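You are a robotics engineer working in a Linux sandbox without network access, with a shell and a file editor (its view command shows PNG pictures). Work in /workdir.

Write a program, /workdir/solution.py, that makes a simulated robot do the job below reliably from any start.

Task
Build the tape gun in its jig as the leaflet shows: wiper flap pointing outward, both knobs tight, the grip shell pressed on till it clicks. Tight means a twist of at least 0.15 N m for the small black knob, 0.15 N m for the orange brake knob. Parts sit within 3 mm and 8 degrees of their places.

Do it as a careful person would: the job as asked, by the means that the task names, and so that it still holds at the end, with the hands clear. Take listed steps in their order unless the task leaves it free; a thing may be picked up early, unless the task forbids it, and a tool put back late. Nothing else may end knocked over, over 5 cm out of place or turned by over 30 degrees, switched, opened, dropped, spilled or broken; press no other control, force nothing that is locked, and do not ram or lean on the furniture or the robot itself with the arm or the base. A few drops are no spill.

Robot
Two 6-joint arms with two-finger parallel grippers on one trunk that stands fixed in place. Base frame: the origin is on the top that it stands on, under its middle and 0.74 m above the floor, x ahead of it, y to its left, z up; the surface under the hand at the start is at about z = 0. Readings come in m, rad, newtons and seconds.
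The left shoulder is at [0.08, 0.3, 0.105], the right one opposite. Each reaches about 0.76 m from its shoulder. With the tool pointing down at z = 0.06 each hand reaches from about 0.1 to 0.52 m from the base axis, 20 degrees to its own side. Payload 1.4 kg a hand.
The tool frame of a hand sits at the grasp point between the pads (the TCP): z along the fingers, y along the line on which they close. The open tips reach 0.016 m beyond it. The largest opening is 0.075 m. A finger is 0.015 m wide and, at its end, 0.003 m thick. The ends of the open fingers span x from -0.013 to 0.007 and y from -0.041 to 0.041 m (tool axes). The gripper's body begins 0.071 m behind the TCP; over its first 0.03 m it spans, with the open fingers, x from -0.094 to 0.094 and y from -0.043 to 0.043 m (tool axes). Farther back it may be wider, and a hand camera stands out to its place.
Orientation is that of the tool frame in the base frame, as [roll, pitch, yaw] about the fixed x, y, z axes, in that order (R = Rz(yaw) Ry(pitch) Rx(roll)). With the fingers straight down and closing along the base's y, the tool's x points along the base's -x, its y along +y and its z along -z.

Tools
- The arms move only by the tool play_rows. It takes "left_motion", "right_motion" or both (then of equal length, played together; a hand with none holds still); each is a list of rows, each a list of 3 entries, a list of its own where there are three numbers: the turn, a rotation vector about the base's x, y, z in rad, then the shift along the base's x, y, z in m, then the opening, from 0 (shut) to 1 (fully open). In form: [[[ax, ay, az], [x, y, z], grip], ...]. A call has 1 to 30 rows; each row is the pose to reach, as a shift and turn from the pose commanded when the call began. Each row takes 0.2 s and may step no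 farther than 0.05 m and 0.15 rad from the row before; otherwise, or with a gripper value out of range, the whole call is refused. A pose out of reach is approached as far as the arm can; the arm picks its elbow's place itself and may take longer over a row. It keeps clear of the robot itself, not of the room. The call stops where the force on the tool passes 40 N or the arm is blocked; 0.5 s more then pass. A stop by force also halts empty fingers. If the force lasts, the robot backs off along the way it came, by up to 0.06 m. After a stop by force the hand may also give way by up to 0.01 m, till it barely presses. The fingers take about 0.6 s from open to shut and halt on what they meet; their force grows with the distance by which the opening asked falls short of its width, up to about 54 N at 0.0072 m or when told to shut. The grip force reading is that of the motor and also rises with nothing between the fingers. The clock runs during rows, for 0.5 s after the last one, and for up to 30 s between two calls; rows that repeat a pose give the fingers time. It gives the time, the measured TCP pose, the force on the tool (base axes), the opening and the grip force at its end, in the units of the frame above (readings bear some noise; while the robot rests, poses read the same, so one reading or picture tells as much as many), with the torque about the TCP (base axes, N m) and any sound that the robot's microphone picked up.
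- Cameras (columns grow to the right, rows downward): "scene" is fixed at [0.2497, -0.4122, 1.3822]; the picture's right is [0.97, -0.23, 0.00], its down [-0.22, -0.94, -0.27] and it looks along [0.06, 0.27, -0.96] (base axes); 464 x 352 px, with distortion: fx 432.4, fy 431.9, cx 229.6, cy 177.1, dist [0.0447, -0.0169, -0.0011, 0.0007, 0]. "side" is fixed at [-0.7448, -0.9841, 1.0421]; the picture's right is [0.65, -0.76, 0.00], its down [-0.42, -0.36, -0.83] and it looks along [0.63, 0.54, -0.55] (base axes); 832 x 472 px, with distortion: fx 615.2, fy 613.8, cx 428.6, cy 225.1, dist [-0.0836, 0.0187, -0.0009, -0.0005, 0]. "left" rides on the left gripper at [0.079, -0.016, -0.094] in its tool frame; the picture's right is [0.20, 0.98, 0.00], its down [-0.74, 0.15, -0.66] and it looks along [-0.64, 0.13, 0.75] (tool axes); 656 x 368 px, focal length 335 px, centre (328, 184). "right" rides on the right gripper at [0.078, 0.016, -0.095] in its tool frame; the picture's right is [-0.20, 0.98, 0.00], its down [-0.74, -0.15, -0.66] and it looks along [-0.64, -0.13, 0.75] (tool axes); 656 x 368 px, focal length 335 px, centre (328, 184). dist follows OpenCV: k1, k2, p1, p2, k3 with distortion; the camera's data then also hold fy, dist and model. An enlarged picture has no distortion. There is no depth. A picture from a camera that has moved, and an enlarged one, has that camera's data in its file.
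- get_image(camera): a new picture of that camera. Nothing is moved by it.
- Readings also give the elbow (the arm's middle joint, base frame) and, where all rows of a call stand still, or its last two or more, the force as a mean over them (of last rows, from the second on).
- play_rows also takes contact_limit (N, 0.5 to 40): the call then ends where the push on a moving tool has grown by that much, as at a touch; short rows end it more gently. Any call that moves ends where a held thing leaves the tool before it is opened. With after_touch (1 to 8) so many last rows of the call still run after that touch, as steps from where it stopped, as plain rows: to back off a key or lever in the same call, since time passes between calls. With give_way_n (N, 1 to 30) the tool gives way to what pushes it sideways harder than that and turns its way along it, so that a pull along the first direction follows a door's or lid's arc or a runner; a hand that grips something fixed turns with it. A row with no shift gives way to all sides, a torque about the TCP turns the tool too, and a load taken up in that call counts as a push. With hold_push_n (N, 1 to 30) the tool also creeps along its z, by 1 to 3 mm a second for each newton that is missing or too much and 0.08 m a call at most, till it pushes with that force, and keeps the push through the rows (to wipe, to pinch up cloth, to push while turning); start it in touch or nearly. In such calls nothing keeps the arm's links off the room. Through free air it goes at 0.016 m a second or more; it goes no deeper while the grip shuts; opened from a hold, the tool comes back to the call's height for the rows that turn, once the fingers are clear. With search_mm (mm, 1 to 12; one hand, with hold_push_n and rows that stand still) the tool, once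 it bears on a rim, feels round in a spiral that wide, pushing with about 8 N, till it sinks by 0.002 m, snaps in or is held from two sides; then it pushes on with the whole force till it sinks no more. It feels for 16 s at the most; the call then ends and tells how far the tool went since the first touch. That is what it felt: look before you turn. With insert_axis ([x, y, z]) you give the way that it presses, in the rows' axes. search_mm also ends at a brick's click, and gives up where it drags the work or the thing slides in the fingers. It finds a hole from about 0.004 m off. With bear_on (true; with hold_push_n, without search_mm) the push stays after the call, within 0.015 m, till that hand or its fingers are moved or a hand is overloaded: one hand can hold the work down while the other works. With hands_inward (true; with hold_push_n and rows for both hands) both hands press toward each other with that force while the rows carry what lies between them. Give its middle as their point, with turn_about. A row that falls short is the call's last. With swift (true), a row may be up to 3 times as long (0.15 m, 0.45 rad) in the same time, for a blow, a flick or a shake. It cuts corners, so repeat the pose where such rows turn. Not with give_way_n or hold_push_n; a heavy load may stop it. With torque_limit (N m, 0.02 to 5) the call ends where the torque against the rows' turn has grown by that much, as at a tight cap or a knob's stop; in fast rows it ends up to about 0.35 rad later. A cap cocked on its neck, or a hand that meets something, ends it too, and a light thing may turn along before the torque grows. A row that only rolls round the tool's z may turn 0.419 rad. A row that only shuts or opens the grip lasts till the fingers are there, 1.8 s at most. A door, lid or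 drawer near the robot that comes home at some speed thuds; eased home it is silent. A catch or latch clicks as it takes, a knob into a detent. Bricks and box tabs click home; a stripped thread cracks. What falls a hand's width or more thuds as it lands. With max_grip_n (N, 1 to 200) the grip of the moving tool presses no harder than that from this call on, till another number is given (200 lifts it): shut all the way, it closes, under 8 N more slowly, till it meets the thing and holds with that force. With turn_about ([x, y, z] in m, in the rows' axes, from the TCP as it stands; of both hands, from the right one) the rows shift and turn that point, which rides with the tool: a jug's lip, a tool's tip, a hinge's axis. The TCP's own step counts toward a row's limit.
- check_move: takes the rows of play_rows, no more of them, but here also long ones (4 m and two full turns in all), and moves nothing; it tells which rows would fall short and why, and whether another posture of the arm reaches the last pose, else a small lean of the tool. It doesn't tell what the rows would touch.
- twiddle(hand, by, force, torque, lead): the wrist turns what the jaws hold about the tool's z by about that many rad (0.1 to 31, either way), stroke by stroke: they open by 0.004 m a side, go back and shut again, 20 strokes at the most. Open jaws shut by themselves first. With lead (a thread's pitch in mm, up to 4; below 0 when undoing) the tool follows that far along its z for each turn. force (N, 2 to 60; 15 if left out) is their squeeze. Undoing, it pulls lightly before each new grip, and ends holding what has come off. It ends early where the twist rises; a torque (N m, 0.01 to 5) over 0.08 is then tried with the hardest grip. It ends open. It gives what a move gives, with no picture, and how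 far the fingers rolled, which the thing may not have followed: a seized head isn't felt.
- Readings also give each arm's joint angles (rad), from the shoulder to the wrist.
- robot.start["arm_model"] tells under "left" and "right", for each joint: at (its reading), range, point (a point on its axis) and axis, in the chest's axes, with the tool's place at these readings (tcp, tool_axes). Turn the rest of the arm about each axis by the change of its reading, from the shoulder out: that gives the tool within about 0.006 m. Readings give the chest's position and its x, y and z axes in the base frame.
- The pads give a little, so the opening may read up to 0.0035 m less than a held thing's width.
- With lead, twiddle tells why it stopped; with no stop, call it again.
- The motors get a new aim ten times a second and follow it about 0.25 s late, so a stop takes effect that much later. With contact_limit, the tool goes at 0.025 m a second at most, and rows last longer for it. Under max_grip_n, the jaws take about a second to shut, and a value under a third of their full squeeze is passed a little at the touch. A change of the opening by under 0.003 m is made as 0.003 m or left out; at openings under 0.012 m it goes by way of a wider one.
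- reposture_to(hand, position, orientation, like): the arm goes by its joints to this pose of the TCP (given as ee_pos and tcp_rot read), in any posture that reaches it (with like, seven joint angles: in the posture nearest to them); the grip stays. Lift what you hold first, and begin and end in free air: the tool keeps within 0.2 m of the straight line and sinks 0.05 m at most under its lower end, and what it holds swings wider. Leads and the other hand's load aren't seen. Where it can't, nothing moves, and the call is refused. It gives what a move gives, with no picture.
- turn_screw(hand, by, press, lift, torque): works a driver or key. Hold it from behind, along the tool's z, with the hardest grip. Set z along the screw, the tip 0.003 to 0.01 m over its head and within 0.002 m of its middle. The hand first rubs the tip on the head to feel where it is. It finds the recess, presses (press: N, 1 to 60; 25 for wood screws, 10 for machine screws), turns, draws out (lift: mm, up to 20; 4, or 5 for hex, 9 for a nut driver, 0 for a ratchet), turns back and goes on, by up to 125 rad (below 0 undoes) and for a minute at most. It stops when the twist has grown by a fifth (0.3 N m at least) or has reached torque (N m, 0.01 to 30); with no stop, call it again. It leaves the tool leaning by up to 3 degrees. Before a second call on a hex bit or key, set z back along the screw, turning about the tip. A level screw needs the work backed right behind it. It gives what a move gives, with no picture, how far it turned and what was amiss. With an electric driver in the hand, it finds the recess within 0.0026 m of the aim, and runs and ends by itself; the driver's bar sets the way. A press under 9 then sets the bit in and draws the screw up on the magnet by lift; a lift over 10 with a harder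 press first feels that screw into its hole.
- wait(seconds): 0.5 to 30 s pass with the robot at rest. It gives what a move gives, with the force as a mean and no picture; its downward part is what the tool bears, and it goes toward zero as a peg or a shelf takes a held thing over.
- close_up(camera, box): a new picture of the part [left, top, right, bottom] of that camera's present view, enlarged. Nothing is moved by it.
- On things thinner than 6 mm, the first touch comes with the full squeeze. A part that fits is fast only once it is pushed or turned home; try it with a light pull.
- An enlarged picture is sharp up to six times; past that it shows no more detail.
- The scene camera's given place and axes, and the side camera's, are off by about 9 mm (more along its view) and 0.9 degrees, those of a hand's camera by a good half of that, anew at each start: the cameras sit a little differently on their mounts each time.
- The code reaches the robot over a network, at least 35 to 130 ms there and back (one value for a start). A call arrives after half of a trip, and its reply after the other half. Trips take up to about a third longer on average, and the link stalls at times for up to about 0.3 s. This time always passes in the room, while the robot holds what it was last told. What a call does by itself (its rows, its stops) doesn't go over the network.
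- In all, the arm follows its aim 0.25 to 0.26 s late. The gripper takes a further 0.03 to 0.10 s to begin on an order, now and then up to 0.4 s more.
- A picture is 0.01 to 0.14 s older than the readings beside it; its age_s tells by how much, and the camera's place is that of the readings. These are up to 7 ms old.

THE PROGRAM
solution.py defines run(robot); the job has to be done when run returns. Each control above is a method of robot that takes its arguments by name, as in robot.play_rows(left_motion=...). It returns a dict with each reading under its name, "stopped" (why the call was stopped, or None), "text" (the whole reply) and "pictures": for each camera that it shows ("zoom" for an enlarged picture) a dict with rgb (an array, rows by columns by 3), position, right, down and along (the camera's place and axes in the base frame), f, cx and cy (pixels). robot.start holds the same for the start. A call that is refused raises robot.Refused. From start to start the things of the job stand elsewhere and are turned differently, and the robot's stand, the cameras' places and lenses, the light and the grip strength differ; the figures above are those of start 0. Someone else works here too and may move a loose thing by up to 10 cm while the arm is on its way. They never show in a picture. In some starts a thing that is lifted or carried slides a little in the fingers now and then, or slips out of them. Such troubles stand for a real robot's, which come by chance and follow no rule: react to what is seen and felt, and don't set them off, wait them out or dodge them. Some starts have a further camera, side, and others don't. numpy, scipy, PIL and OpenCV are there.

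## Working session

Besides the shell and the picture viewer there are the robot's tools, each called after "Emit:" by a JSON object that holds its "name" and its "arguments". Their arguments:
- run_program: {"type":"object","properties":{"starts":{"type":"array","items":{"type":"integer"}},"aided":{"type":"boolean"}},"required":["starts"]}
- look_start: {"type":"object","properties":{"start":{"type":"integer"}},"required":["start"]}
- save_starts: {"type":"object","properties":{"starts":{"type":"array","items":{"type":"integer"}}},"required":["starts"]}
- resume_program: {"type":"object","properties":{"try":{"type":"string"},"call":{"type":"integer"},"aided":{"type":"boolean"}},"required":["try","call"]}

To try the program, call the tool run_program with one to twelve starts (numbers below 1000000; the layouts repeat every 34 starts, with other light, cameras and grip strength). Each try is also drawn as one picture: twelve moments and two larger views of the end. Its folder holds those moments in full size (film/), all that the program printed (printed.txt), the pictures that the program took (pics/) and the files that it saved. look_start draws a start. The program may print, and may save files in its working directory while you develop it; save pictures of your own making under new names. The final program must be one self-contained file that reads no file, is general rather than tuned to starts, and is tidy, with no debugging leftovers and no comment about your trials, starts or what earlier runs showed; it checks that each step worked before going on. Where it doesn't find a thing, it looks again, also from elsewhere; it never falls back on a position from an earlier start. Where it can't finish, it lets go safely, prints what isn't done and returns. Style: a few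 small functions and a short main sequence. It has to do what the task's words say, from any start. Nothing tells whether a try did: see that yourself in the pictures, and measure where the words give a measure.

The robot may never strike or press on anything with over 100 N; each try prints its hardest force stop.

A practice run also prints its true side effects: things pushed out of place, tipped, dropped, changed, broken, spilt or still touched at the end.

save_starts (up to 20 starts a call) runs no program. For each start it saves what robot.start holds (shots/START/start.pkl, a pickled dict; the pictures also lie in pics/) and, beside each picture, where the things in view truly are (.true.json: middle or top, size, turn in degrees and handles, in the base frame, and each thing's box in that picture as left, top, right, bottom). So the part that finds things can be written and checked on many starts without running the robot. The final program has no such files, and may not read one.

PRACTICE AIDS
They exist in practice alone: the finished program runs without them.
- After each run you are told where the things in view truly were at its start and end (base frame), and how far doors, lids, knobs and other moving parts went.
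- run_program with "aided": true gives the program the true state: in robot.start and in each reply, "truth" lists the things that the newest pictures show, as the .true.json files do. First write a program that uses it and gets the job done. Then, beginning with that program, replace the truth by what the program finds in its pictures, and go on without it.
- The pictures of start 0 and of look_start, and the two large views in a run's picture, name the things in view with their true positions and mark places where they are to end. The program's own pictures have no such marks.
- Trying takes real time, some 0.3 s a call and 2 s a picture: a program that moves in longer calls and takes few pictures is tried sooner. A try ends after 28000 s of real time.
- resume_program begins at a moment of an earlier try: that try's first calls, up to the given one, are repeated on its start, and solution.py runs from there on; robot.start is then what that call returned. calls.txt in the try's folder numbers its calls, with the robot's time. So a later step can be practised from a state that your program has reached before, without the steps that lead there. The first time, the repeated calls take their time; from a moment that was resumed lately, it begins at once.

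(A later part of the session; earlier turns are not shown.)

```bash
cd /workdir && cat src/e_parts.py src/g_cell.py
```

```text
# ---------------------------------------------------------------- parts and room

Grasp = namedtuple('Grasp', 'T width cost seats')
TILTS, STEEP = range(-20, 51, 10), (-50, 50)


def grasps(point, width, depth, tilts=TILTS, yaws=(0,), cost=0., seats=True):
    """Tool poses in a part's frame that hold point (mm) so deep beyond the TCP, tilted about the closing line.

    Those that do not seat the part only serve to lay it down anew."""
    return [Grasp(aimed(np.array(point) / 1000, np.radians(yaw), np.radians(tilt)) @ shift(z=-depth / 1000),
                  width / 1000, cost + min(abs(tilt - 5), 50) / 30, seats) for yaw in yaws for tilt in tilts]


def upside_down(height):
    return shift(z=height / 1000) @ turn(x=np.pi)


def fallen_grasps(lie, point, width, yaw=0, beyond=0):
    """Grasps of a part that has fallen to the pose lie, where point is taken from the table: two steep ones
    that point toward yaw and reach so far beyond it, to turn it over, and plain ones to shift it."""
    ahead = point + rot((0, 0, np.radians(yaw))) @ (beyond, 0, 0)
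    holds = grasps(ahead, width, 12, (46,), (yaw,)) + grasps(ahead, width, 12, (-42,), (yaw + 180,))
    holds += grasps((point[0], 0, point[2] - 2), width, 12, (0, 20), (yaw, yaw + 180))
    return [g._replace(T=inv(lie) @ g.T, seats=False) for g in holds]


def spun(lies, count, whole=2 * np.pi):
    return [turn(z=whole * k / count) @ lie for lie in lies for k in range(count)]


def tipped(reach, height):
    """Poses of a flat part on either end, so far past the point of balance that it falls right side up."""
    return [shift(y=-reach / 1000, z=height / 1000) @ turn(x=1.25) @ shift(y=reach / 1000) @ turn(z=a) for a in (0, np.pi)]


class Part:
    def __init__(self, name, shape, colour, seat, top, turns, holds, flip=0, falls=(), halfway=None, guises=()):
        """In mm: its seat on the frame and the top of what it is slipped over. It looks alike in so many turns
        about its z, and also upside down where flip gives its height. It may have fallen over by the rotations in falls;
        it is righted by way of the first of these, or of halfway. It is easily mistaken for itself moved by one of guises."""
        self.name, self.shape, self.colour, self.holds = name, shape, colour, holds
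        self.seat, self.rise = shift(*np.array(seat) / 1000), (top - seat[2]) / 1000
        self.round = turns > 6
        self.flips = [np.eye(4)] + [upside_down(flip)] * bool(flip)
        self.turns = [over @ turn(z=2 * np.pi * k / turns) for over in self.flips[:1 + self.round] for k in range(turns)]
        self.skin = shape.skin(.005)
        self.guises = [np.eye(4), *guises]
        self.upright = spun([np.eye(4)], 1 if turns > 2 else 30 // turns, 2 * np.pi / turns)
        fallen = [self.laid(turn(*np.radians(fall))) for fall in falls]
        self.lies = list(self.upright)
        for lie in fallen:
            self.lies += spun([lie], 24) if lie[2, 2] > -.9 else [up @ lie for up in self.upright]
        self.halfway = halfway or fallen[:1]
        self.perch = {'black knob': .006, 'orange knob': .0065, 'grip shell': .001}.get(name, 0.)
        self.T, self.upset, self.seated, self.missed_at, self.least_score = None, False, False, [], .55

    def laid(self, T):
        """The pose in which the part rests at the origin, turned as at T."""
        return shift(z=-(self.skin @ T[2, :3]).min()) @ pose(T[:3, :3])

    def middle(self):
        return apply(self.T, self.skin.mean(0))


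def round_grasps(width, *heights):
    upright = [grasp for k, z in enumerate(heights) for grasp in grasps((0, 0, z), width, 3, cost=.4 * k)]
    far = grasps((0, 0, 43), width, 10, (55, 60), cost=2, seats=False)
    fallen = grasps((0, 0, 37), width, 12, STEEP, seats=False) + grasps((0, 0, 25), width, 11, (90, -90, 110, -110), seats=False)
    return upright + far + fallen


def knob_grasps(width):
    upright = [grasp for tilt in TILTS for grasp in grasps((0, 0, 9.5 + abs(tilt) / 12), width, 9, (tilt,), (30,), max(0, tilt - 20) / 30)]
    lying = grasps((0, 0, 10.5), width, 12, (46, -43, 90, -90, 110, -110), (30,), 1, False)
    return upright + lying + fallen_grasps(upside_down(16), (0, 0, 8), width, 30, 3.5)


def wiper_grasps():
    holds = grasps((0, 0, 26), 16, 3, yaws=(0, 180)) + grasps((0, 0, 38), 16, 3, yaws=(0, 180), cost=.5)
    holds += grasps((-14, 0, 36), 44, 12, STEEP, (90, -90), seats=False)
    holds += grasps((-14, 0, 25), 44, 12, (-110, -90, 90, 110), (90, -90), seats=False)
    holds += grasps((0, 0, 37), 16, 10, STEEP, (0, 180), seats=False) + grasps((0, 0, 25), 16, 10, (-90, 90), (0, 180), seats=False)
    return holds + [g._replace(T=shift(z=.025) @ turn(x=side * np.pi / 2) @ g.T)
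                    for side in (1, -1) for g in grasps((0, 0, 0), 50, 10, (-20, 0, 20), (0, 180), seats=False)]


def cover_grasps():
    holds = grasps((0, 0, 5), 56, 11.5, yaws=(90, -90))
    holds += [g._replace(T=shift(y=y) @ g.T, cost=g.cost + 1, seats=False) for g in holds for y in (.024, -.024)]
    return holds + fallen_grasps(upside_down(8), (0, 22, 7.8), 56, -90) + fallen_grasps(upside_down(8), (0, -22, 7.8), 56, 90)[:2]


def shell_grasps():
    holds = [grasp for y in (0, 22, -22) for grasp in grasps((0, y, 9), 29, 9, yaws=(90,), cost=abs(y) / 20)]
    holds += [g._replace(T=g.T @ shift(z=.0085) @ turn(x=lean) @ shift(z=-.012), seats=False) for g in holds for lean in (.2, -.2)]
    holds += fallen_grasps(upside_down(16), (0, 25, 9), 29, -90)
    return holds + [grasp for end in (1, -1) for grasp in fallen_grasps(turn(y=np.pi / 2), (8, 25 * end, 0), 16, -90 * end)]


def tape_gun_parts():
    """The parts in the order of the leaflet."""
    side, over, lobes = [(90, 0, 0)], [(180, 0, 0)], [turn(z=np.radians(a)) for a in (30, 15, 45)]
    leaning = [turn(x=.17), turn(x=-.17), turn(z=.2), turn(z=-.2)]
    either_way = [turn(z=np.pi)] + leaning + [turn(z=np.pi) @ lean for lean in leaning]
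    hub = round_grasps(36.5, 31) + fallen_grasps(upside_down(52), (0, 0, 50.5), 54)
    disc = grasps((0, 0, 9), 22, 10.5) + fallen_grasps(upside_down(13), (0, 0, 11.8), 52)
    return [
        Part('pressure roller', roller_shape(15, 0), 'black', (-54, 38, 15), 76, 36, round_grasps(30, 28, 38), 50, side),
        Part('guide roller', roller_shape(7.5, .7), 'brass', (-20, 26, 15), 76, 36, round_grasps(15, 28, 38), 50, side),
        Part('wiper', wiper_shape(), 'red', (-60, 80, 15), 67, 1, wiper_grasps(), 50, side + [(0, 90, 0)], guises=leaning[::-1]),
        Part('cover', cover_shape(), 'green', (-40, 54, 67), 89, 1, cover_grasps(), 0, over, tipped(38, 5), either_way),
        Part('black knob', knob_shape(11.45, 6.7, 3.32), 'black', (-26, 80, 75), 89, 6, knob_grasps(22), 0,
             side + over + [(56, 0, 0)], guises=lobes),
        Part('hub', hub_shape(), 'green', (41, 66, 15), 94, 36, hub, 0, [(100, 0, 0)] + over),
        Part('tape roll', roll_shape(), 'brass', (41, 66, 18.5), 94, 36, round_grasps(58, 29), 48, side),
        Part('retaining disc', disc_shape(), 'white', (41, 66, 67), 94, 36, disc, 0, over, tipped(26, 26)[:1]),
        Part('orange knob', knob_shape(14.31, 7.7, 4.32), 'brass', (41, 66, 80), 94, 6, knob_grasps(28), 0,
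             side + over + [(46, 0, 0)], guises=lobes),
        Part('grip shell', shell_shape(), 'black', (36, -48, 40), 46, 2, shell_grasps(), 0, over + [(0, 90, 0)], tipped(50, 3)[:1],
             [shift(y=.012), shift(y=-.012)]),
    ]


class Relief:
    """A height map of all that stands on the table."""
    CELL, CORNER, MARGINS = .0015, np.array([-.45, -.9]), (.0015, .004, .008, .015)

    def __init__(self, things):
        heights = np.zeros((1200, 1000), np.float32)
        solids = [apply(T, corners) for shape, T in things for corners in shape.solids]
        for corners in sorted(solids, key=lambda c: c[:, 2].max()):
            outline = cv2.convexHull(np.int32((corners[:, :2] - self.CORNER) / self.CELL * 16))
            cv2.fillConvexPoly(heights, outline, float(corners[:, 2].max()), shift=4)
        self.maps = []
        for margin in self.MARGINS:
            disc = cv2.getStructuringElement(cv2.MORPH_ELLIPSE, (2 * int(margin / self.CELL - .4) + 1,) * 2)
            grown = cv2.dilate(heights, disc)
            self.maps.append(np.where(grown > 0, grown + margin, 0))

    def hits(self, points, level=0):
        u, v = np.clip((points[:, :2] - self.CORNER) / self.CELL + .5, 0, (999, 1199)).astype(int).T
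        return points[:, 2] < self.maps[level][v, u]

    def room(self, points):
        """How many of the growing margins these points keep; 0 where they would touch something."""
        points = points[self.hits(points, -1)]
        for level in range(len(self.maps)):
            if self.hits(points, level).any():
                return level
        return len(self.maps)


# ---------------------------------------------------------------- the work place

Way = namedtuple('Way', 'cost T')
Plan = namedtuple('Plan', 'cost arm grasp source goal relay')
BACK = .045
PARKINGS = (1.45, .24), (2.2, .4), (.5, .24), (-.3, .36)


class Cell:
    """The robot and what is known of the things before it."""

    def __init__(self, robot):
        self.robot = robot
        self.arms = [Arm(robot, hand) for hand in SIDE]
        self.parts = tape_gun_parts()
        self.jig = self.leaflet = self.calm = None
        self.trying, self.failed = None, []

    def seat(self, part):
        return self.jig @ part.seat

    def perch(self, part):
        """Where a part stays when it is let go on its post, before it is fastened."""
        return shift(z=part.perch) @ self.seat(part)

    def relief(self, without=None, ahead=False):
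        """All that stands about, but for one part; with ahead, as it will stand when it is this part's turn."""
        built = self.parts[:self.parts.index(without)] if ahead else []
        things = [(ROBOT, np.eye(4))] + [(p.shape, self.seat(p) if p in built else p.T)
                                         for p in self.parts if p is not without and p.T is not None]
        if self.jig is not None:
            things += [(JIG, self.jig), (REST, self.jig), (WALL, self.jig)]
        if self.leaflet is not None:
            things.append((STAND, self.leaflet))
        return Relief(things)

    def failures(self, arm, T):
        """How often a step went wrong with this arm at about this pose."""
        return sum(other is arm and distance(T, bad) < .03 and angle(T, bad) < .3 for other, bad in self.failed)

    def is_free(self, arm, T):
        clear = min(np.linalg.norm((T[:3, 3] - foot(arm.hand))[:2]), np.linalg.norm(T[:2, 3])) > .16
        return clear and arm.slack(T) > .02 and self.relief().room(arm.placed(T, hand_points(arm.hand, JAWS))) > 2

    def covers(self, arm, camera, without=None):
        """What may hide edges from the camera of this arm."""
        things = [(p.shape, inv(camera) @ p.T, .001) for p in self.parts if p is not without and p.T is not None]
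        if arm.load:
            things.append((arm.load.part.shape, inv(arm.mount()) @ arm.load.T, .003))
        if without is not None:
            things.append((JIG, inv(camera) @ self.jig, -.001))
        return things + [arm.fingers()]


def raised(arm, T, z):
    """Joint angles with the tool lifted to the height z, tilted outward as far as the reach asks."""
    p = np.r_[T[:2, 3], max(z, T[2, 3])]
    out = (p - foot(arm.hand)) * (1, 1, 0)
    out /= np.linalg.norm(out)
    for k in range(24):
        lifted = pose(rot(np.cross(out, (0, 0, .05 * k))) @ T[:3, :3], p - out * .004 * k)
        if arm.slack(lifted) > .02:
            return arm.joints(lifted)
    return arm.joints(T) if arm.slack(T) > -1 else arm.aim


def routes(arm, start, goal):
    """Lists of joint angles that lead from the present aim to the goal: low and direct ones first."""
    def drawn_in(yaw, reach, z):
        return raised(arm, aimed(foot(arm.hand) + reach * np.r_[np.cos(yaw), np.sin(yaw), 0], yaw, .2), max(z, .13))

    for reach, z in product((None, .33, .26), (0, .05, .08, .1, .13, .16, .19, .22, .26)):
        a, b = raised(arm, start, z), raised(arm, goal, z)
        yield [arm.aim, a, *[drawn_in(q[0], reach, z) for q in (a, b) if reach], b, arm.joints(goal)]


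def crowding(arm, corners, points, relief):
    """How much a route lacks of the room that it should keep, which is less near its ends."""
    ends, lack = [arm.tool(q) for q in (corners[0], corners[-1])], 0
    for a, b in zip(corners, corners[1:]):
        for t in np.linspace(0, 1, int(abs(b - a).max() / .025) + 2):
            T = arm.tool(a + (b - a) * t)
            away = min(np.linalg.norm((T - end)[:2, 3]) + .05 * angle(T, end) for end in ends)
            placed = arm.placed(T, points)
            room = relief.room(placed) * (placed[:, 2].min() > min(.012 if arm.load else .058, 2 * away - .002))
            lack += max(0, min(4, 1 + int(away / .008)) - room) ** 2 + (clearance(T) < min(.01, away / 4 - .01))
    return lack


def drive(cell, arm, goal, limit=np.inf):
    """Takes the tool to the pose goal over all that is in the way, and no higher than needed.

    It stays where it is if every route is more crowded than limit."""
    if arm.slack(goal) < -.02:
        raise Trouble('a pose is out of the reach of the %s arm' % arm.hand)
    relief, points = cell.relief(), hand_points(arm.hand, arm.opening)
    if arm.load:
        points = np.vstack([points, apply(arm.load.T, arm.load.part.skin)])
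    lack, corners = np.inf, None
    for route in routes(arm, arm.tool(arm.aim), goal):
        lack, corners = min((lack, corners), (crowding(arm, route, points, relief), route), key=lambda r: r[0])
        if not lack:
            break
    note('   travel lack', lack) if lack else None  #DEV
    if lack > limit:
        raise Trouble('the %s arm has no free way' % arm.hand)
    legs = [arm.steps(a, b) + [b] for a, b in zip(corners, corners[1:]) if abs(b - a).max() > .004]
    reply = arm.play([q for leg in legs for q in leg] + [corners[-1]] * 2)
    arm.rests, arm.parked = 0, False
    if reply['stopped'] not in (None, 'out of reach') or distance(arm.tool(), goal) > .025 or angle(arm.tool(), goal) > .2:
        raise Trouble('the %s arm was held up on its way' % arm.hand)


def waiting_pose(arm, yaw, reach):
    return aimed(foot(arm.hand) + (reach * np.cos(yaw), reach * np.sin(yaw), .2), yaw, 2.5 * reach - .4)


def park(cell, arm, parking=PARKINGS[0]):
    T = waiting_pose(arm, parking[0] * SIDE[arm.hand], parking[1])
    if arm.parked != parking and cell.is_free(arm, T):
        drive(cell, arm, T)
        arm.parked = parking


def travel(cell, arm, goal, limit=np.inf):
    """Takes the tool to the pose goal, with the other arm out of the way."""
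    for other in cell.arms:
        if other is not arm:
            park(cell, other)
    drive(cell, arm, goal, limit)


def measure_mount(arm):
    """Finds the camera's true place on the hand from the outline of the open fingers."""
    shape, nominal, photo = finger_shape(arm.opening), inv(MOUNT[arm.hand]), arm.photo()
    T = max((photo.slide(shape, shift(z=dz) @ nominal, 40) for dz in np.linspace(-.015, .015, 7)), key=lambda s: s[0])[1]
    T = pose(nominal[:3, :3], T[:3, 3])
    found = fit([photo], shape, T, weights(*[.006] * 3, *[.007] * 3), (8, 6, 4, 3, 3, 2, 2), prior=nominal)
    if found.share > .3:
        arm.seen_mount = inv(found.T)
        arm.mount_weight = np.linalg.cholesky(np.linalg.inv(np.linalg.inv(found.information + np.eye(6)) + PLAY / 4)).T
        arm.errors[:6] = untwist(nominal @ arm.seen_mount)
    note('mount', arm.hand, round(found.share, 2), (arm.errors[:6] * 1000).round(1))  #DEV


def sight_jig(cell, arm, photo, span=0):
    """Corrects the arm by a photo of the jig; span is how many pixels it may be off. Tells whether it was seen."""
    camera = arm.camera()
    covers, expected = cell.covers(arm, camera), inv(camera) @ cell.jig
    T = expected
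    if span:
        rolls = np.linspace(-.09, .09, 7) if span > 40 else [0]
        T = max((photo.slide(JIG, turn(z=a) @ expected, span, covers) for a in rolls), key=lambda s: s[0])[1]
    loose = weights(*[.01] * 3, *[.03] * 3)
    found = fit([photo], JIG, T, loose, WIDE if span else WIDE[2:], covers)
    if found.share < .35 or found.count < 60:
        note('   jig not seen', found.share, found.count)  #DEV
        return False
    move = adjoint(arm.mount() @ found.T)
    before = arm.tool()  #DEV
    arm.learn(cell.jig @ inv(found.T), move @ np.linalg.inv(found.information / 4 + loose) @ move.T)
    keep('jig', photo, JIG, found, covers, d=(arm.tool() - before)[:3, 3])  #DEV
    return True


def calibration_poses(cell, arm, count):
    """Tool poses from which the hand camera sees the jig, with the joints as different as can be."""
    relief, points, random = cell.relief(), hand_points(arm.hand, JAWS), np.random.default_rng(0)
    middle = apply(cell.jig, np.array([0, .03, .03]))
    out = middle - foot(arm.hand)
    choices = []
    for _ in range(700):
        yaw = np.arctan2(out[1], out[0]) + random.uniform(-1.7, 1.7)
        T = aimed(middle, yaw, random.uniform(-.3, .6), random.uniform(-.25, .25))
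        camera = T @ arm.mount()
        T[:3, 3] += middle - apply(camera, np.r_[random.uniform(-.05, .05), random.uniform(-.04, .02), random.uniform(.24, .45)])
        near = min(np.linalg.norm((T[:3, 3] - foot(arm.hand))[:2]), np.linalg.norm(T[:2, 3]) + .03)
        easy = T[2, 3] > .1 and near > .2 and arm.slack(T) > .12 and arm.joints(T)[2] < .6
        if easy and relief.room(arm.placed(T @ shift(z=.025), points)) == 4:
            choices.append((T, np.r_[arm.joints(T), 6 * T[:3, 3]]))
    picked = [min(choices, key=lambda c: abs(c[1][5]) + 10 * abs(np.linalg.norm(c[0][:3, 3] - middle) - .2))]
    while len(picked) < count:
        picked.append(max(choices, key=lambda c: min(np.linalg.norm(c[1] - p[1]) for p in picked)))
    tour = picked[:1]
    while len(tour) < count:
        tour.append(min((p for p in picked if all(p is not t for t in tour)), key=lambda p: np.linalg.norm(p[1] - tour[-1][1])))
    return [T for T, _ in tour]


def calibrate(cell, arm):
    for T in calibration_poses(cell, arm, 10):
        try:
            travel(cell, arm, T, 0)
        except Trouble:
            continue
        sight_jig(cell, arm, arm.photo(), 80 if len(arm.views) < 4 else 30)
    if len(arm.views) < 5:
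        raise Trouble('the %s hand camera does not find the jig' % arm.hand)


# ---------------------------------------------------------------- planning

def gape(grasp, spare):
    return min(JAWS, grasp.width + 2 * spare)


def best_way(cell, arm, part, grasp, place, relief, rise=0.):
    """The cheapest tool pose for this grasp of the part at place, over the part's like poses; None if there is none.

    With a rise, the part is to be lowered from that far above."""
    ways = []
    for spin in part.turns:
        T = place @ spin @ grasp.T
        slack = arm.slack(T) if T[2, 2] < -.3 and abs(T[2, 1]) < .33 else -1
        if slack > .05:
            near, far = (arm.slack(T @ shift(z=-back)) + .02 for back in (BACK / 2, BACK))
            slack = min(slack, near, far if rise else max(far, .051), arm.slack(shift(z=rise + .012) @ T))
        if slack > .05 and (rise or cell.failures(arm, T) < 2):
            q = arm.joints(T)
            strain = .15 * q[5] ** 2 + 8 * max(0, .2 - slack) + 10 * max(0, q[2] - .6) + 10 * max(0, abs(T[2, 1]) - .09)
            ways.append(Way(strain + 2 * cell.failures(arm, T), T))
    points, best = hand_points(arm.hand, gape(grasp, .004 if rise else .007)), None
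    for way in sorted(ways, key=lambda w: w.cost):
        if best and best.cost < way.cost:
            break
        placed = arm.placed(way.T, points)
        room = min(relief.room(placed - way.T[:3, 2] * back) for back in (0, BACK / 2, BACK)) * (placed[:, 2].min() > 0)
        cost = way.cost + (np.inf, 2., .6, .15, 0.)[room]
        if room and (best is None or cost < best.cost):
            best = Way(cost, way.T)
    return best


def options(cell, part, place, relief, rise=0., among=None):
    """The arms and grasps that can hold the part at place, each with its best way; costs add to those of among."""
    among = [(arm, grasp, Way(grasp.cost, None)) for arm in cell.arms for grasp in part.holds] if among is None else among
    found = [(arm, grasp, best_way(cell, arm, part, grasp, place, relief, rise), before) for arm, grasp, before in among]
    return [(arm, grasp, Way(way.cost + before.cost, (way.T, before.T))) for arm, grasp, way, before in found if way]


def free_spots(cell, part, T, groups):
    """Free places on the table for the part that is now at T; those first that are handiest for an arm of each group."""
    relief, feet = cell.relief(part), [foot(hand) for hand in SIDE]
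    known = [p.T[:3, 3] for p in cell.parts if p.T is not None] + feet + list(apply(cell.jig, at(rect(-.12, .15, -.2, .3), 0)))
    table = ConvexHull(np.array(known)[:, :2]).equations
    radius = np.linalg.norm(apply(pose(T[:3, :3]), part.skin)[:, :2], axis=1).max() + .005
    around = at(np.vstack([circle(0, 0, radius * k, 36) for k in (0, .3, .6, .8, 1)]), .001)
    spots = [np.array([x, y, 0]) for x in np.arange(.1, .56, .02) for y in np.arange(-.5, .51, .02)]
    spots = [p for p in spots if (table[:, :2] @ p[:2] + table[:, 2]).max() < 0 and relief.room(around + p) == 4]
    spots.sort(key=lambda p: sum(min(abs(np.linalg.norm(p - foot(arm.hand)) - .33) for arm in group) for group in groups)
               + .1 * np.linalg.norm(p - T[:3, 3]) + 5 * max(0, .21 - np.linalg.norm(p)))
    apart = []
    for p in spots:
        if all(np.linalg.norm(p - other) > .05 for other in apart):
            apart.append(p)
    return apart[:40]


def cheapest(found):
    return min(found, key=lambda option: option[2].cost, default=None)


def hemmed_in(cell, part):
    """Whether the part is much easier to take now than when the gun has grown beside it."""
    if part.T is None or distance(part.T, cell.jig @ shift(y=.06)) > .22:
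        return False
    later = cheapest(options(cell, part, part.T, cell.relief(part, ahead=True)))
    if later and later[2].cost < 2.8:
        return False
    now = cheapest(options(cell, part, part.T, cell.relief(part)))
    return now is not None and (later is None or now[2].cost < later[2].cost - 1)


def relays(cell, part, lies, onward):
    """Plans that lay the part down in one of these lies where one of the onward grasps can take it."""
    now, later = cell.relief(part), cell.relief(part, ahead=True)
    plans, taking = [], options(cell, part, part.T, now)
    groups = [{option[0] for option in group} for group in (onward, taking)]
    for tried, spot in enumerate(free_spots(cell, part, part.T, groups) if all(groups) else ()):
        if plans and tried > 4:
            break
        for place in (shift(*spot) @ lie for lie in lies):
            first = cheapest(options(cell, part, place, now, .001, taking))
            second = first and cheapest(options(cell, part, place, later, 0, onward))
            if second:
                arm, grasp, (cost, (goal, (source, _))) = first
                plans.append(Plan(cost + second[2].cost + 1, arm, grasp, source, goal, place))
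    return plans


def slides(cell, part):
    """The shifts by which the part can slide over the table, those first that end in the most room."""
    relief, skin, middle = cell.relief(part), apply(part.T, part.skin) + (0, 0, .003), part.middle() * (1, 1, 0)
    around, found = at(np.vstack([circle(0, 0, r) for r in (.02, .04, .06, .09, .12)]), .001), []
    for direction in at(circle(0, 0, 1), 0):
        free = lambda length: relief.hits(skin + length * direction).sum() <= relief.hits(skin).sum() * (1 - length / .04) * (length < .04)
        found += [length * direction for length in takewhile(free, np.arange(.01, .12, .01)) if length > .025]
    unhandy = lambda p: min(abs(np.linalg.norm(p - foot(hand)) - .33) for hand in SIDE)
    return sorted(found, key=lambda way: relief.hits(around + middle + way).mean() + 2 * unhandy(middle + way) + np.linalg.norm(way) / 2)


def drag_plan(cell, part):
    """An arm, a tool pose with the shut fingertips on top of the part, and a shift toward more room."""
    relief, middle = cell.relief(part), part.middle()
    top = max(apply(part.T, part.skin), key=lambda p: p[2] - .3 * np.linalg.norm((p - middle)[:2]))
    for way, tilt, swing, arm in product(slides(cell, part)[::3], (.1, .4, .7, 1.), (0, .7, -.7, 1.4, -1.4), cell.arms):
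        out = top - foot(arm.hand)
        T = aimed(top, np.arctan2(out[1], out[0]) + swing, tilt) @ shift(z=-.015)
        poses = [shift(*way * t + (0, 0, z)) @ T for t in (0, .5, 1) for z in (0, .025)]
        if not cell.failures(arm, T) and all(arm.slack(P) > .05 for P in poses):
            placed = np.vstack([arm.placed(P, hand_points(arm.hand, 0)) for P in poses])
            if placed[:, 2].min() > 0 and relief.room(placed):
                return arm, T, way
    raise Trouble('no hand can get at the %s' % part.name)


def is_steep(part, grasp, T):
    """Whether the grasp, with the part at T, is tilted enough to give it a quarter turn."""
    return any(abs(y) < .15 and -.77 < z < -.6 for _, y, z, _ in ((T @ spin @ grasp.T)[2] for spin in part.turns))


def make_plan(cell, part):
    """How to take the part to its seat if it is its turn, or else to a place on the table from where it can go on."""
    relief, plans = cell.relief(part, ahead=True), []
    holds = [(arm, grasp, Way(grasp.cost, None)) for arm in cell.arms for grasp in part.holds]
    seating = options(cell, part, shift(z=part.perch * .7) @ cell.seat(part), relief, part.rise, [hold for hold in holds if hold[1].seats])
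    if all(p.seated for p in cell.parts[:cell.parts.index(part)]):
        plans = [Plan(cost, arm, grasp, source, goal, None)
                 for arm, grasp, (cost, (source, (goal, _))) in options(cell, part, part.T, relief, 0, seating)]
    if min((plan.cost for plan in plans), default=np.inf) > 4.5:
        plans += relays(cell, part, part.upright, seating)
    for lies, T in ((part.halfway, np.eye(4)), ([part.laid(part.T)], part.T)) if part.T[2, 2] < .5 else ():
        plans = plans or relays(cell, part, spun(lies, 12), [hold for hold in holds if is_steep(part, hold[1], T)])
    if not plans:
        raise Trouble('no grasp takes the %s to its place' % part.name)
    return min(plans, key=lambda plan: plan.cost)
```

```bash
cd /workdir && cat src/h_steps.py src/z_main.py
```

```text
# ---------------------------------------------------------------- handling

def measure_part(cell, arm, part, photo, near):
    """The pose of a resting part as the hand camera shows it close to the pose near, or None if it is not there."""
    camera = arm.camera()
    covers, expected = cell.covers(arm, camera, part), inv(camera) @ near
    trust = resting(near, .004, .03) + weights(9, 9, 9, 9, 9, .001 if part.round else 9)
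    starts = [photo.slide(part.shape, expected @ guise, 36, covers)[1] for guise in part.guises]
    rough = [fit([photo], part.shape, T, trust, WIDE[2:], covers) for T in starts]
    T = best_fit(rough).T
    zoom = arm.close_up(photo, apply(T, part.skin))
    found = polished(zoom, part.shape, [T, expected] + starts, trust, covers, part.guises)
    keep(part.name, zoom, part.shape, found, covers, d=(camera @ found.T - near)[:3, 3], z=(camera @ found.T)[:3, 2])  #DEV
    in_jig = JIG.contains(apply(inv(cell.jig) @ camera @ found.T, part.skin), -.003).mean()
    return grounded(cell, arm, part, camera @ found.T) if found.share > .5 and found.count > 60 and in_jig < .04 else None


def likeliest_lie(cell, arm, part, photo, near):
    """Of all the ways in which the part may lie about the pose near, the one that agrees best with the photo."""
    camera, middle = arm.camera(), part.skin.mean(0)
    covers, floors = cell.covers(arm, camera, part), {floor_under(cell, part, p) for p in circle(*apply(near, middle)[:2], .02)}
    places = [shift(*apply(near - lie, middle)[:2], floor) @ lie for lie in part.lies for floor in floors]
    attempt = lambda view, T, place, span, reaches: fit(
        [view], part.shape, view.slide(part.shape, T, span, covers)[1], resting(place, .002, .03), reaches, covers)
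    rough = [attempt(photo, inv(camera) @ place, place, 45, WIDE[2:]) for place in places]
    zoom = arm.close_up(photo, apply(best_fit(rough).T, part.skin))
    fine = [attempt(zoom, found.T, place, 24, WIDE[3:]) for found, place in zip(rough, places)]
    note('   lies', {z: max((round(f.share, 2), f.count) for f, p in zip(fine, places) if round(p[2, 2]) == z) for z in {round(p[2, 2]) for p in places}})  #DEV
    return min((camera @ best_fit(fine).T @ over for over in part.flips), key=lambda T: angle(T, near) - 4 * T[2, 2])


def measure_load(arm, photo):
    """Measures how the part sits in the fingers, where it may have slid or swung."""
    part, held, _ = arm.load
    view, move, covers = inv(arm.mount()), adjoint(held), [arm.fingers()]
    trust = move.T @ weights(.003, .001, .003, .02, .06, .01) @ move + weights(9, 9, 9, 9, 9, .001 if part.round else 9)
    swung = [photo.slide(part.shape, view @ turn(y=a) @ held, 45, covers)[1] for a in (0, .15, -.15, .3, -.3, .5, -.5)]
    rough = [fit([photo], part.shape, T, trust, WIDE[2:], covers) for T in swung]
    zoom = arm.close_up(photo, np.vstack([apply(T, part.skin) for T in (view @ held, best_fit(rough).T)]))
    unturned = [guise for guise in part.guises if guise[0, 0] + guise[1, 1] == 2]
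    found = polished(zoom, part.shape, [view @ held] + [f.T for f in rough], trust, covers, unturned)
    keep('held', zoom, part.shape, found, covers, d=untwist(inv(view) @ found.T @ inv(held)))  #DEV
    if found.share < .42:
        raise Trouble('the %s does not sit in the fingers as it should' % part.name)
    arm.load = arm.load._replace(T=inv(view) @ found.T)


def grounded(cell, arm, part, T):
    """Corrects the arm's height by a part that it has seen at T on the bare table; gives the part's true pose."""
    points, camera = apply(T, part.skin), arm.camera()
    if abs(points[:, 2].min()) > .02 or any(floor_under(cell, part, p) for p in circle(*points[:, :2].mean(0), .04)):
        return T
    move = adjoint(pose(arm.tool()[:3, :3].T))
    arm.learn(shift(z=-points[:, 2].min()) @ camera, move @ np.diag([.01, .01, .0015, .03, .03, .03]) ** 2 @ move.T)
    return arm.camera() @ inv(camera) @ T


def inspect(cell, part, near, any_lie=False):
    """The pose of a part close to the pose near, as new viewpoints show it; None if it is not there."""
    part.T, found = near, None
    for arm, T in viewpoints(cell, part.middle(), (.185, .23, .29)):
        if found is None:
            arm.jaws(JAWS)
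            travel(cell, arm, T)
            photo = arm.photo()
            sight_jig(cell, arm, photo, 20)
            found = measure_part(cell, arm, part, photo, likeliest_lie(cell, arm, part, photo, near) if any_lie else near)
    part.T = found
    return found


def like_pose(part, place, held, near):
    """The tool pose nearest to near that holds the part (at held in the tool) in one of its like poses at place."""
    place = min((place @ over for over in part.flips), key=lambda T: -T[:3, 2] @ (near @ held)[:3, 2])
    if part.round:
        R = place[:3, :3].T @ near[:3, :3] @ held[:3, :3]
        return place @ turn(z=np.arctan2(R[1, 0] - R[0, 1], R[0, 0] + R[1, 1])) @ inv(held)
    return min((place @ spin @ inv(held) for spin in part.turns), key=lambda T: angle(T, near))


def missed(part, place):
    part.T, part.upset, part.missed_at = None, True, part.missed_at + [place]
    return Trouble('the %s is not where it was' % part.name)


def look_closer(cell, part):
    place = part.middle()
    if inspect(cell, part, part.T, part.upset) is None:
        raise missed(part, place)


def drag(cell, part):
    """Slides the part toward more room, with the shut fingertips lightly on its top."""
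    arm, T, way = drag_plan(cell, part)
    cell.trying, part.upset = (arm, T), True
    note('drag', arm.hand, mm(T[:3, 3]), T[:3, 2], mm(way))  #DEV
    arm.jaws(0, max_grip_n=20)
    travel(cell, arm, shift(z=.025) @ T)
    arm.settle(shift(z=.006) @ T)
    arm.wiggle(shift(z=-.008) @ T, 0, 12)
    note('   on', mm((arm.tool() - T)[:3, 3]), arm.force)  #DEV
    arm.move(shift(*way - (0, 0, .008)) @ T, .004)
    note('   dragged', mm((arm.tool() - T)[:3, 3]), arm.force)  #DEV
    arm.move(shift(z=.03) @ arm.tool())


def plan_for(cell, part):
    """A plan for the part, if need be after a closer look. Where there is none, the part is slid elsewhere."""
    for remedy in look_closer, drag:
        try:
            return make_plan(cell, part)
        except Trouble:
            remedy(cell, part)
    raise Trouble('the %s lay where no grasp could take it' % part.name)


def hover(arm, T):
    """A pose within reach from which the hand looks at what it is to take at T."""
    poses = [shift(z=up) @ T @ shift(z=up - BACK) for up in (0, .02)] + [arm.tool(raised(arm, T @ shift(z=-BACK), 0))]
    return max(poses, key=lambda P: min(arm.slack(P), .08))


def approach(cell, part):
    """Brings a hand over the part and measures it there; gives the plan and the tool pose for the grasp."""
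    plan = None
    for _ in range(6):
        plan = plan or plan_for(cell, part)
        arm, cell.trying = plan.arm, (plan.arm, plan.source)
        note(part.name, arm.hand, 'cost %.1f' % plan.cost, 'relay' * (plan.relay is not None), plan.source[:3, 2], plan.goal[:3, 2])  #DEV
        arm.jaws(JAWS)
        travel(cell, arm, hover(arm, plan.source))
        held, found = inv(plan.source) @ part.T, measure_part(cell, arm, part, arm.photo(), part.T)
        if found is None:
            raise missed(part, part.middle())
        part.T, T = found, like_pose(part, found, held, plan.source)
        room = cell.relief(part).room(arm.placed(T, hand_points(arm.hand, gape(plan.grasp, .007))))
        if not room or min(arm.slack(T), arm.slack(shift(z=.008) @ T)) < .03 or angle(T, plan.source) > .6:
            plan = None
        elif distance(T @ held, plan.source @ held) > .012 or angle(T, plan.source) > .3:
            plan = plan._replace(source=T)
        else:
            return plan, T
    raise Trouble('there is no good way to the %s' % part.name)


def pick(cell, part):
    """Takes the part up; gives the plan for it."""
    plan, T = approach(cell, part)
    arm, grasp, part.upset = plan.arm, plan.grasp, True
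    arm.jaws(gape(grasp, .007))
    arm.settle(T @ shift(z=-.022))
    arm.move(T, .005)
    arm.settle(T, .012, 12)
    arm.jaws(0, max_grip_n=200)
    note('   shut', mm(arm.opening), mm(untwist(inv(T) @ arm.tool())), arm.force)  #DEV
    if abs(arm.opening - grasp.width + .0015) > .004:
        raise Trouble('the fingers missed the %s' % part.name)
    arm.load, arm.heard = Load(part, inv(like_pose(part, part.T, inv(grasp.T), T)) @ part.T, arm.opening), ''
    on_post = np.linalg.norm((part.T - cell.seat(part))[:2, 3]) < .01 and part.T[2, 3] > part.seat[2, 3] - .004
    lift = max(.015, on_post * (part.seat[2, 3] + part.rise + .01 - part.T[2, 3]))
    part.T, part.missed_at, part.least_score = None, [], .55
    arm.play([raised(arm, T, T[2, 3] + z) for z in np.arange(.005, lift + .004, .005)])
    cell.trying = arm, plan.goal
    return plan


def let_go(arm, spare):
    """Opens the fingers, once they no longer pull or push, and draws them back."""
    arm.settle(arm.tool(), .012, 10)
    (part, held, width), arm.load = arm.load, None
    part.T = arm.tool() @ held
    arm.jaws(width + 2 * spare)
    arm.withdraw(BACK)


def put_down(cell, arm, place, near):
    """Stands the held part at place, with the tool about as at near."""
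    part = arm.load.part
    travel(cell, arm, shift(z=.018) @ like_pose(part, place, arm.load.T, near))
    try:
        measure_load(arm, arm.photo())
    except Trouble:
        pass
    T = like_pose(part, place, arm.load.T, near)
    arm.settle(shift(z=.008) @ T)
    arm.wiggle(shift(z=-.005) @ T, 0, 16)
    note('   put', mm(untwist(inv(T) @ arm.tool())), arm.force)  #DEV
    let_go(arm, .007)
    part.T = place


def lay_aside(cell, arm):
    """Lays the held part on a free place of the table, upright if that can be."""
    part, held, width = arm.load
    grasp, relief, ways = Grasp(inv(held), width, 0, False), cell.relief(), []
    for tried, spot in enumerate(free_spots(cell, part, arm.tool() @ held, [[arm]])):
        if ways and tried > 4:
            break
        for place in (shift(*spot) @ lie for lie in part.lies):
            way = best_way(cell, arm, part, grasp, place, relief, .001)
            ways += [(way.cost + 2 * (place[2, 2] < .9), place, way.T)] if way else []
    if not ways:
        raise Trouble('there is no room to lay the %s down' % part.name)
    _, place, T = min(ways, key=lambda way: way[0])
    cell.trying = arm, T
    put_down(cell, arm, place, T)


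def align(cell, arm, near, nudge):
    """Brings the held part just over its post, or off it by nudge (beyond and beside it as the camera looks).

    Gives the tool's pose with the part seated."""
    part, (x, y) = arm.load.part, arm.camera()[:2, 2]
    aside = shift(*rot((0, 0, np.arctan2(y, x))) @ np.r_[nudge, 0])
    for k in range(5):
        photo = arm.photo()
        measure_load(arm, photo)
        sight_jig(cell, arm, photo, 0 if k else 20)
        seated = aside @ like_pose(part, cell.seat(part), arm.load.T, near)
        off, lowest = (arm.tool() @ arm.load.T - seated @ arm.load.T)[:2, 3], shift(z=part.perch + .001) @ seated
        note('   off', mm(off), 'tool', mm(untwist(inv(shift(z=part.rise + .004) @ seated) @ arm.tool())))  #DEV
        if arm.slack(lowest) < 0 or not cell.relief().room(arm.placed(lowest, hand_points(arm.hand, arm.opening + .002))):
            raise Trouble('the %s has slid too far in the fingers' % part.name)
        if k and np.linalg.norm(off) < .0005 + .0002 * k and angle(seated, arm.tool()) < .015:
            break
        arm.settle(shift(z=part.rise + .004) @ seated)
    return seated


def lower(arm, seated, top, bottom):
    """Works the held part down its post from the height top to bottom; tells whether it got there."""
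    offset = lambda: (arm.tool() @ arm.load.T - seated @ arm.load.T)[:3, 3]
    arm.wiggle(shift(z=max(top - .009, bottom - .005)) @ seated, .003, 20)
    note('   in', mm(offset()), arm.force)  #DEV
    for _ in range(12):
        before = offset()[2]
        if before < bottom + .0025 or np.linalg.norm(offset()[:2]) > .006:
            break
        for radius in 0, .004, .005:
            arm.wiggle(shift(z=max(before - (.007 if radius else .016), bottom - .006)) @ seated, radius, 30 if radius else 12)
            note('   down', radius, mm(offset()), arm.force)  #DEV
            if offset()[2] < max(before - .004, bottom + .0025):
                break
        else:
            break
    return offset()[2] < bottom + .0035 and np.linalg.norm(offset()[:2]) < .0045


def sits(cell, part, T):
    """Whether the pose T is that of the part on its post, fastened or not."""
    if T is None:
        return False
    place = cell.seat(part)
    T = like_pose(part, T, np.eye(4), place)
    aside, up = np.linalg.norm((T - place)[:2, 3]), T[2, 3] - place[2, 3]
    note('   placed', mm([aside, up, angle(T, place)]), truth_of(part, cell))  #DEV
    askew = np.arccos(min(1, T[2, 2])) if 'knob' in part.name else angle(T, place)
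    return aside < .003 and -.0035 < up < part.perch + .003 and askew < (.06 if 'shell' in part.name else .11)


def check_post(cell, part, found=None):
    """Marks the part as seated if it was found on its post, or shows there from elsewhere."""
    if sits(cell, part, found) or sits(cell, part, inspect(cell, part, cell.perch(part))):
        part.T, part.seated = cell.perch(part), True
    return part.seated


def put_on(cell, arm, near):
    """Slips the held part over its post and sees that it stays there."""
    part = arm.load.part
    travel(cell, arm, shift(z=part.rise + .01) @ like_pose(part, cell.seat(part), arm.load.T, near))
    for nudge in [(0, 0), (0, 0), *circle(0, 0, .0018, 4)[[0, 2, 1, 3]]]:
        seated = align(cell, arm, near, nudge)
        if lower(arm, seated, part.rise, part.perch):
            break
        arm.move(shift(z=max(0, seated[2, 3] + part.rise + .01 - arm.tool()[2, 3])) @ arm.tool(), .005)
    else:
        raise Trouble('the %s does not go on' % part.name)
    let_go(arm, .004)
    photo = arm.photo()
    sight_jig(cell, arm, photo)
    if not check_post(cell, part, measure_part(cell, arm, part, photo, cell.perch(part))):
        raise Trouble('the %s does not sit on its post' % part.name)


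# ---------------------------------------------------------------- fastening

STRIDE = .12


def knob_arc(cell, part):
    """The arm and the tool poses for the best clockwise stroke on a knob."""
    relief, best = cell.relief(part), (0, None, [])
    for arm in cell.arms:
        for grasp in part.holds:
            points, arc = hand_points(arm.hand, gape(grasp, .006)), []
            for a in np.arange(0, 11, STRIDE):
                T = shift(z=.0015) @ cell.seat(part) @ turn(z=-a) @ grasp.T
                free = min(arm.slack(T), arm.slack(T @ shift(z=-.03))) > .08 and arm.joints(T)[2] < .75
                arc = (arc + [T])[-31:] if free and not cell.failures(arm, T) and relief.room(arm.placed(T, points)) else []
                best = max(best, (len(arc) / (1 + grasp.cost), arm, arc), key=lambda b: b[0])
    if len(best[2]) < 7:
        raise Trouble('there is no room to turn the %s' % part.name)
    return best[1:]


def stroke(arm, arc, end, width, pace):
    """Takes a new grip at the start of the arc and follows it to its pose number end; gives the turn made and whether the knob held."""
    here = lambda: min(range(len(arc)), key=lambda i: angle(arc[i], arm.tool()))
    arm.play(arm.straight(arc[here()]) + [arm.joints(T) for T in arc[here()::-1]])
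    arm.settle(arc[0], .016, 10)
    arm.jaws(0, max_grip_n=40)
    if abs(arm.opening - width) > .004:
        raise Trouble('the fingers missed the knob')
    rows = [a @ twist(untwist(inv(a) @ b) * t) for a, b in zip(arc, arc[1:end + 1]) for t in np.arange(1, pace + 1) / pace]
    reply = arm.play([arm.joints(T) for T in rows], torque_limit=.25)
    made = here() * STRIDE
    note('   stroke %.2f' % made, mm(arm.opening), reply[arm.hand + '_moment'], arm.force)  #DEV
    arm.jaws(width + .012)
    return made, 'torque' in (reply['stopped'] or '')


def tighten(cell, part):
    """Screws a knob down till it holds against a slow stroke with a new grip, and sees that it is down."""
    (arm, arc), width = knob_arc(cell, part), part.holds[0].width
    cell.trying = arm, arc[0]
    note('arc', arm.hand, len(arc), arc[0][:3, 2])  #DEV
    arm.jaws(width + .012)
    travel(cell, arm, arc[0] @ shift(z=-.03))
    sight_jig(cell, arm, arm.photo(), 20)
    arm.settle(arc[0] @ shift(z=-.02))
    arm.move(arc[0], .005)
    turned, holds = 0, 0
    while holds < 2:
        made, held = stroke(arm, arc, 6 if holds else len(arc) - 1, width, 4 if holds else 1)
        turned, holds = turned + max(made, .5), holds + 1 if held else 0
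        if turned > 60:
            raise Trouble('the %s does not come tight' % part.name)
    arm.withdraw(.03)
    photo = arm.photo()
    sight_jig(cell, arm, photo)
    found = measure_part(cell, arm, part, photo, cell.seat(part))
    note('   tight after %.1f' % turned, found is not None and mm((found - cell.seat(part))[:3, 3]), truth_of(part, cell))  #DEV
    if (turned < 25) if found is None else (found[2, 3] > cell.seat(part)[2, 3] + .003):
        raise Trouble('the %s sticks before it is down' % part.name)
    part.T = cell.seat(part)


def clicked(cell):
    return any('snap' in arm.heard or 'click' in arm.heard for arm in cell.arms)


def press(cell, arm, T):
    """Presses down at the tool pose T with shut fingers, harder and harder, till something clicks."""
    arm.jaws(0, max_grip_n=20)
    travel(cell, arm, shift(z=.025) @ T)
    sight_jig(cell, arm, arm.photo(), 20)
    arm.settle(shift(z=.008) @ T)
    for depth in np.arange(0, .11, .005):
        stopped = arm.move(shift(z=-depth) @ T, .002)['stopped']
        if stopped or clicked(cell) or arm.force[2] > 33 or np.linalg.norm((arm.tool() - T)[:2, 3]) > .008:
            break
    note('   pressed', mm(depth), mm(untwist(inv(T) @ arm.tool())), arm.force)  #DEV
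    arm.move(shift(z=.025) @ T)


def press_home(cell, part):
    """Presses the shell in its middle, and if need be over each of its pins, till it clicks."""
    for y in 0, 25, -25:
        tips = [(arm, grasp, Way(grasp.cost, None)) for arm in cell.arms for grasp in grasps((0, y, 17), 0, 15, yaws=(0, 90))]
        found = cheapest(options(cell, part, cell.seat(part), cell.relief(part), .001, tips))
        if found and not clicked(cell):
            press(cell, found[0], found[2].T[0])
    if not clicked(cell):
        part.seated = False
        raise Trouble('the %s does not click' % part.name)


# ---------------------------------------------------------------- the job

def get_ready(cell):
    """Finds the jig and the parts and calibrates the arms."""
    if RESUME: return True  #DEV
    for arm in cell.arms:
        arm.play(arm.steps(arm.aim, raised(arm, arm.tool(), .19)))
        drive(cell, arm, waiting_pose(arm, arm.q[0], .24))
        park(cell, arm)
        measure_mount(arm)
    survey(cell)
    for arm in cell.arms:
        calibrate(cell, arm)
    search_by_hand(cell, cell.parts)
    checkpoint(cell, 'ready')  #DEV
    return True


def free_hands(cell):
    """Lays down what a hand still holds, and draws the fingers out of the work."""
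    for arm in cell.arms:
        if arm.load:
            lay_aside(cell, arm)
        elif not arm.parked and arm.tool()[2, 3] < .13:
            arm.aim = arm.q
            arm.jaws(arm.opening + .012)
            arm.withdraw(.02)


def locate(cell, part):
    """Finds out where and how the part lies now; one that has been upset may also be on its post."""
    survey(cell)
    seen = part.T
    if part.upset and (seen is None or np.linalg.norm((seen - cell.seat(part))[:2, 3]) < .04):
        check_post(cell, part)
        if part.T is not None:
            return
    part.T = seen
    search_by_hand(cell, [part])
    if part.T is None:
        part.upset, part.missed_at, part.least_score = True, [], max(.25, part.least_score - .15)
        raise Trouble('the %s is nowhere to be seen' % part.name)
    if part.upset:
        look_closer(cell, part)


def advance(cell, part, attempt):
    """Takes the next step with a part, or at first with a later one that it would hem in; tells whether the part is done."""
    if attempt:
        free_hands(cell)
    if not part.seated:
        locate(cell, part)
    if not part.seated:
        later = cell.parts[cell.parts.index(part) + 1:] if attempt < 2 else []
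        taken = next((other for other in later if hemmed_in(cell, other)), part)
        plan = pick(cell, taken)
        if plan.relay is not None:
            put_down(cell, plan.arm, plan.relay, plan.goal)
            taken.upset = plan.relay[2, 2] < .9
            return False
        put_on(cell, plan.arm, plan.goal)
        checkpoint(cell, 'on ' + part.name)  #DEV
    if 'knob' in part.name:
        tighten(cell, part)
    if 'shell' in part.name:
        press_home(cell, part)
    return True


def clear_away(cell, attempt):
    """Leaves the hands empty and clear of the work; a part that finds no place is set down where it is."""
    for arm in cell.arms:
        if arm.load and attempt > 2:
            arm.move(shift(z=-arm.tool()[2, 3]) @ arm.tool(), contact_limit=12)
            let_go(arm, .007)
    free_hands(cell)
    for arm in cell.arms:
        park(cell, arm)
    return True


def persist(cell, step, attempts):
    """Repeats a step till it tells that it is done, and keeps in mind where it went wrong; tells whether it got done."""
    for attempt in range(attempts):
        cell.trying = None
        try:
            if step(attempt):
                return True
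        except (Trouble, ValueError, cv2.error, cell.robot.Refused) as trouble:
            note('TROUBLE', trouble, '' if isinstance(trouble, Trouble) else _tb.format_exc())  #DEV
            print('A step went wrong: %s.' % trouble)
            cell.failed += [cell.trying] if cell.trying else []
    return False


def run(robot):
    robot = Logged(robot)  #DEV
    cell = Cell(robot)
    todo = list(cell.parts)
    todo = resumed(cell, todo)  #DEV
    if persist(cell, lambda attempt: get_ready(cell), 3):
        while todo and persist(cell, lambda attempt: advance(cell, todo[0], attempt), 15):
            checkpoint(cell, 'done ' + todo[0].name)  #DEV
            todo.pop(0)
    if not persist(cell, lambda attempt: clear_away(cell, attempt), 5):
        print('Not done: clearing the hands away.')
    print('Not done: %s.' % ', '.join(part.name for part in todo) if todo else 'The tape gun is built.')
```

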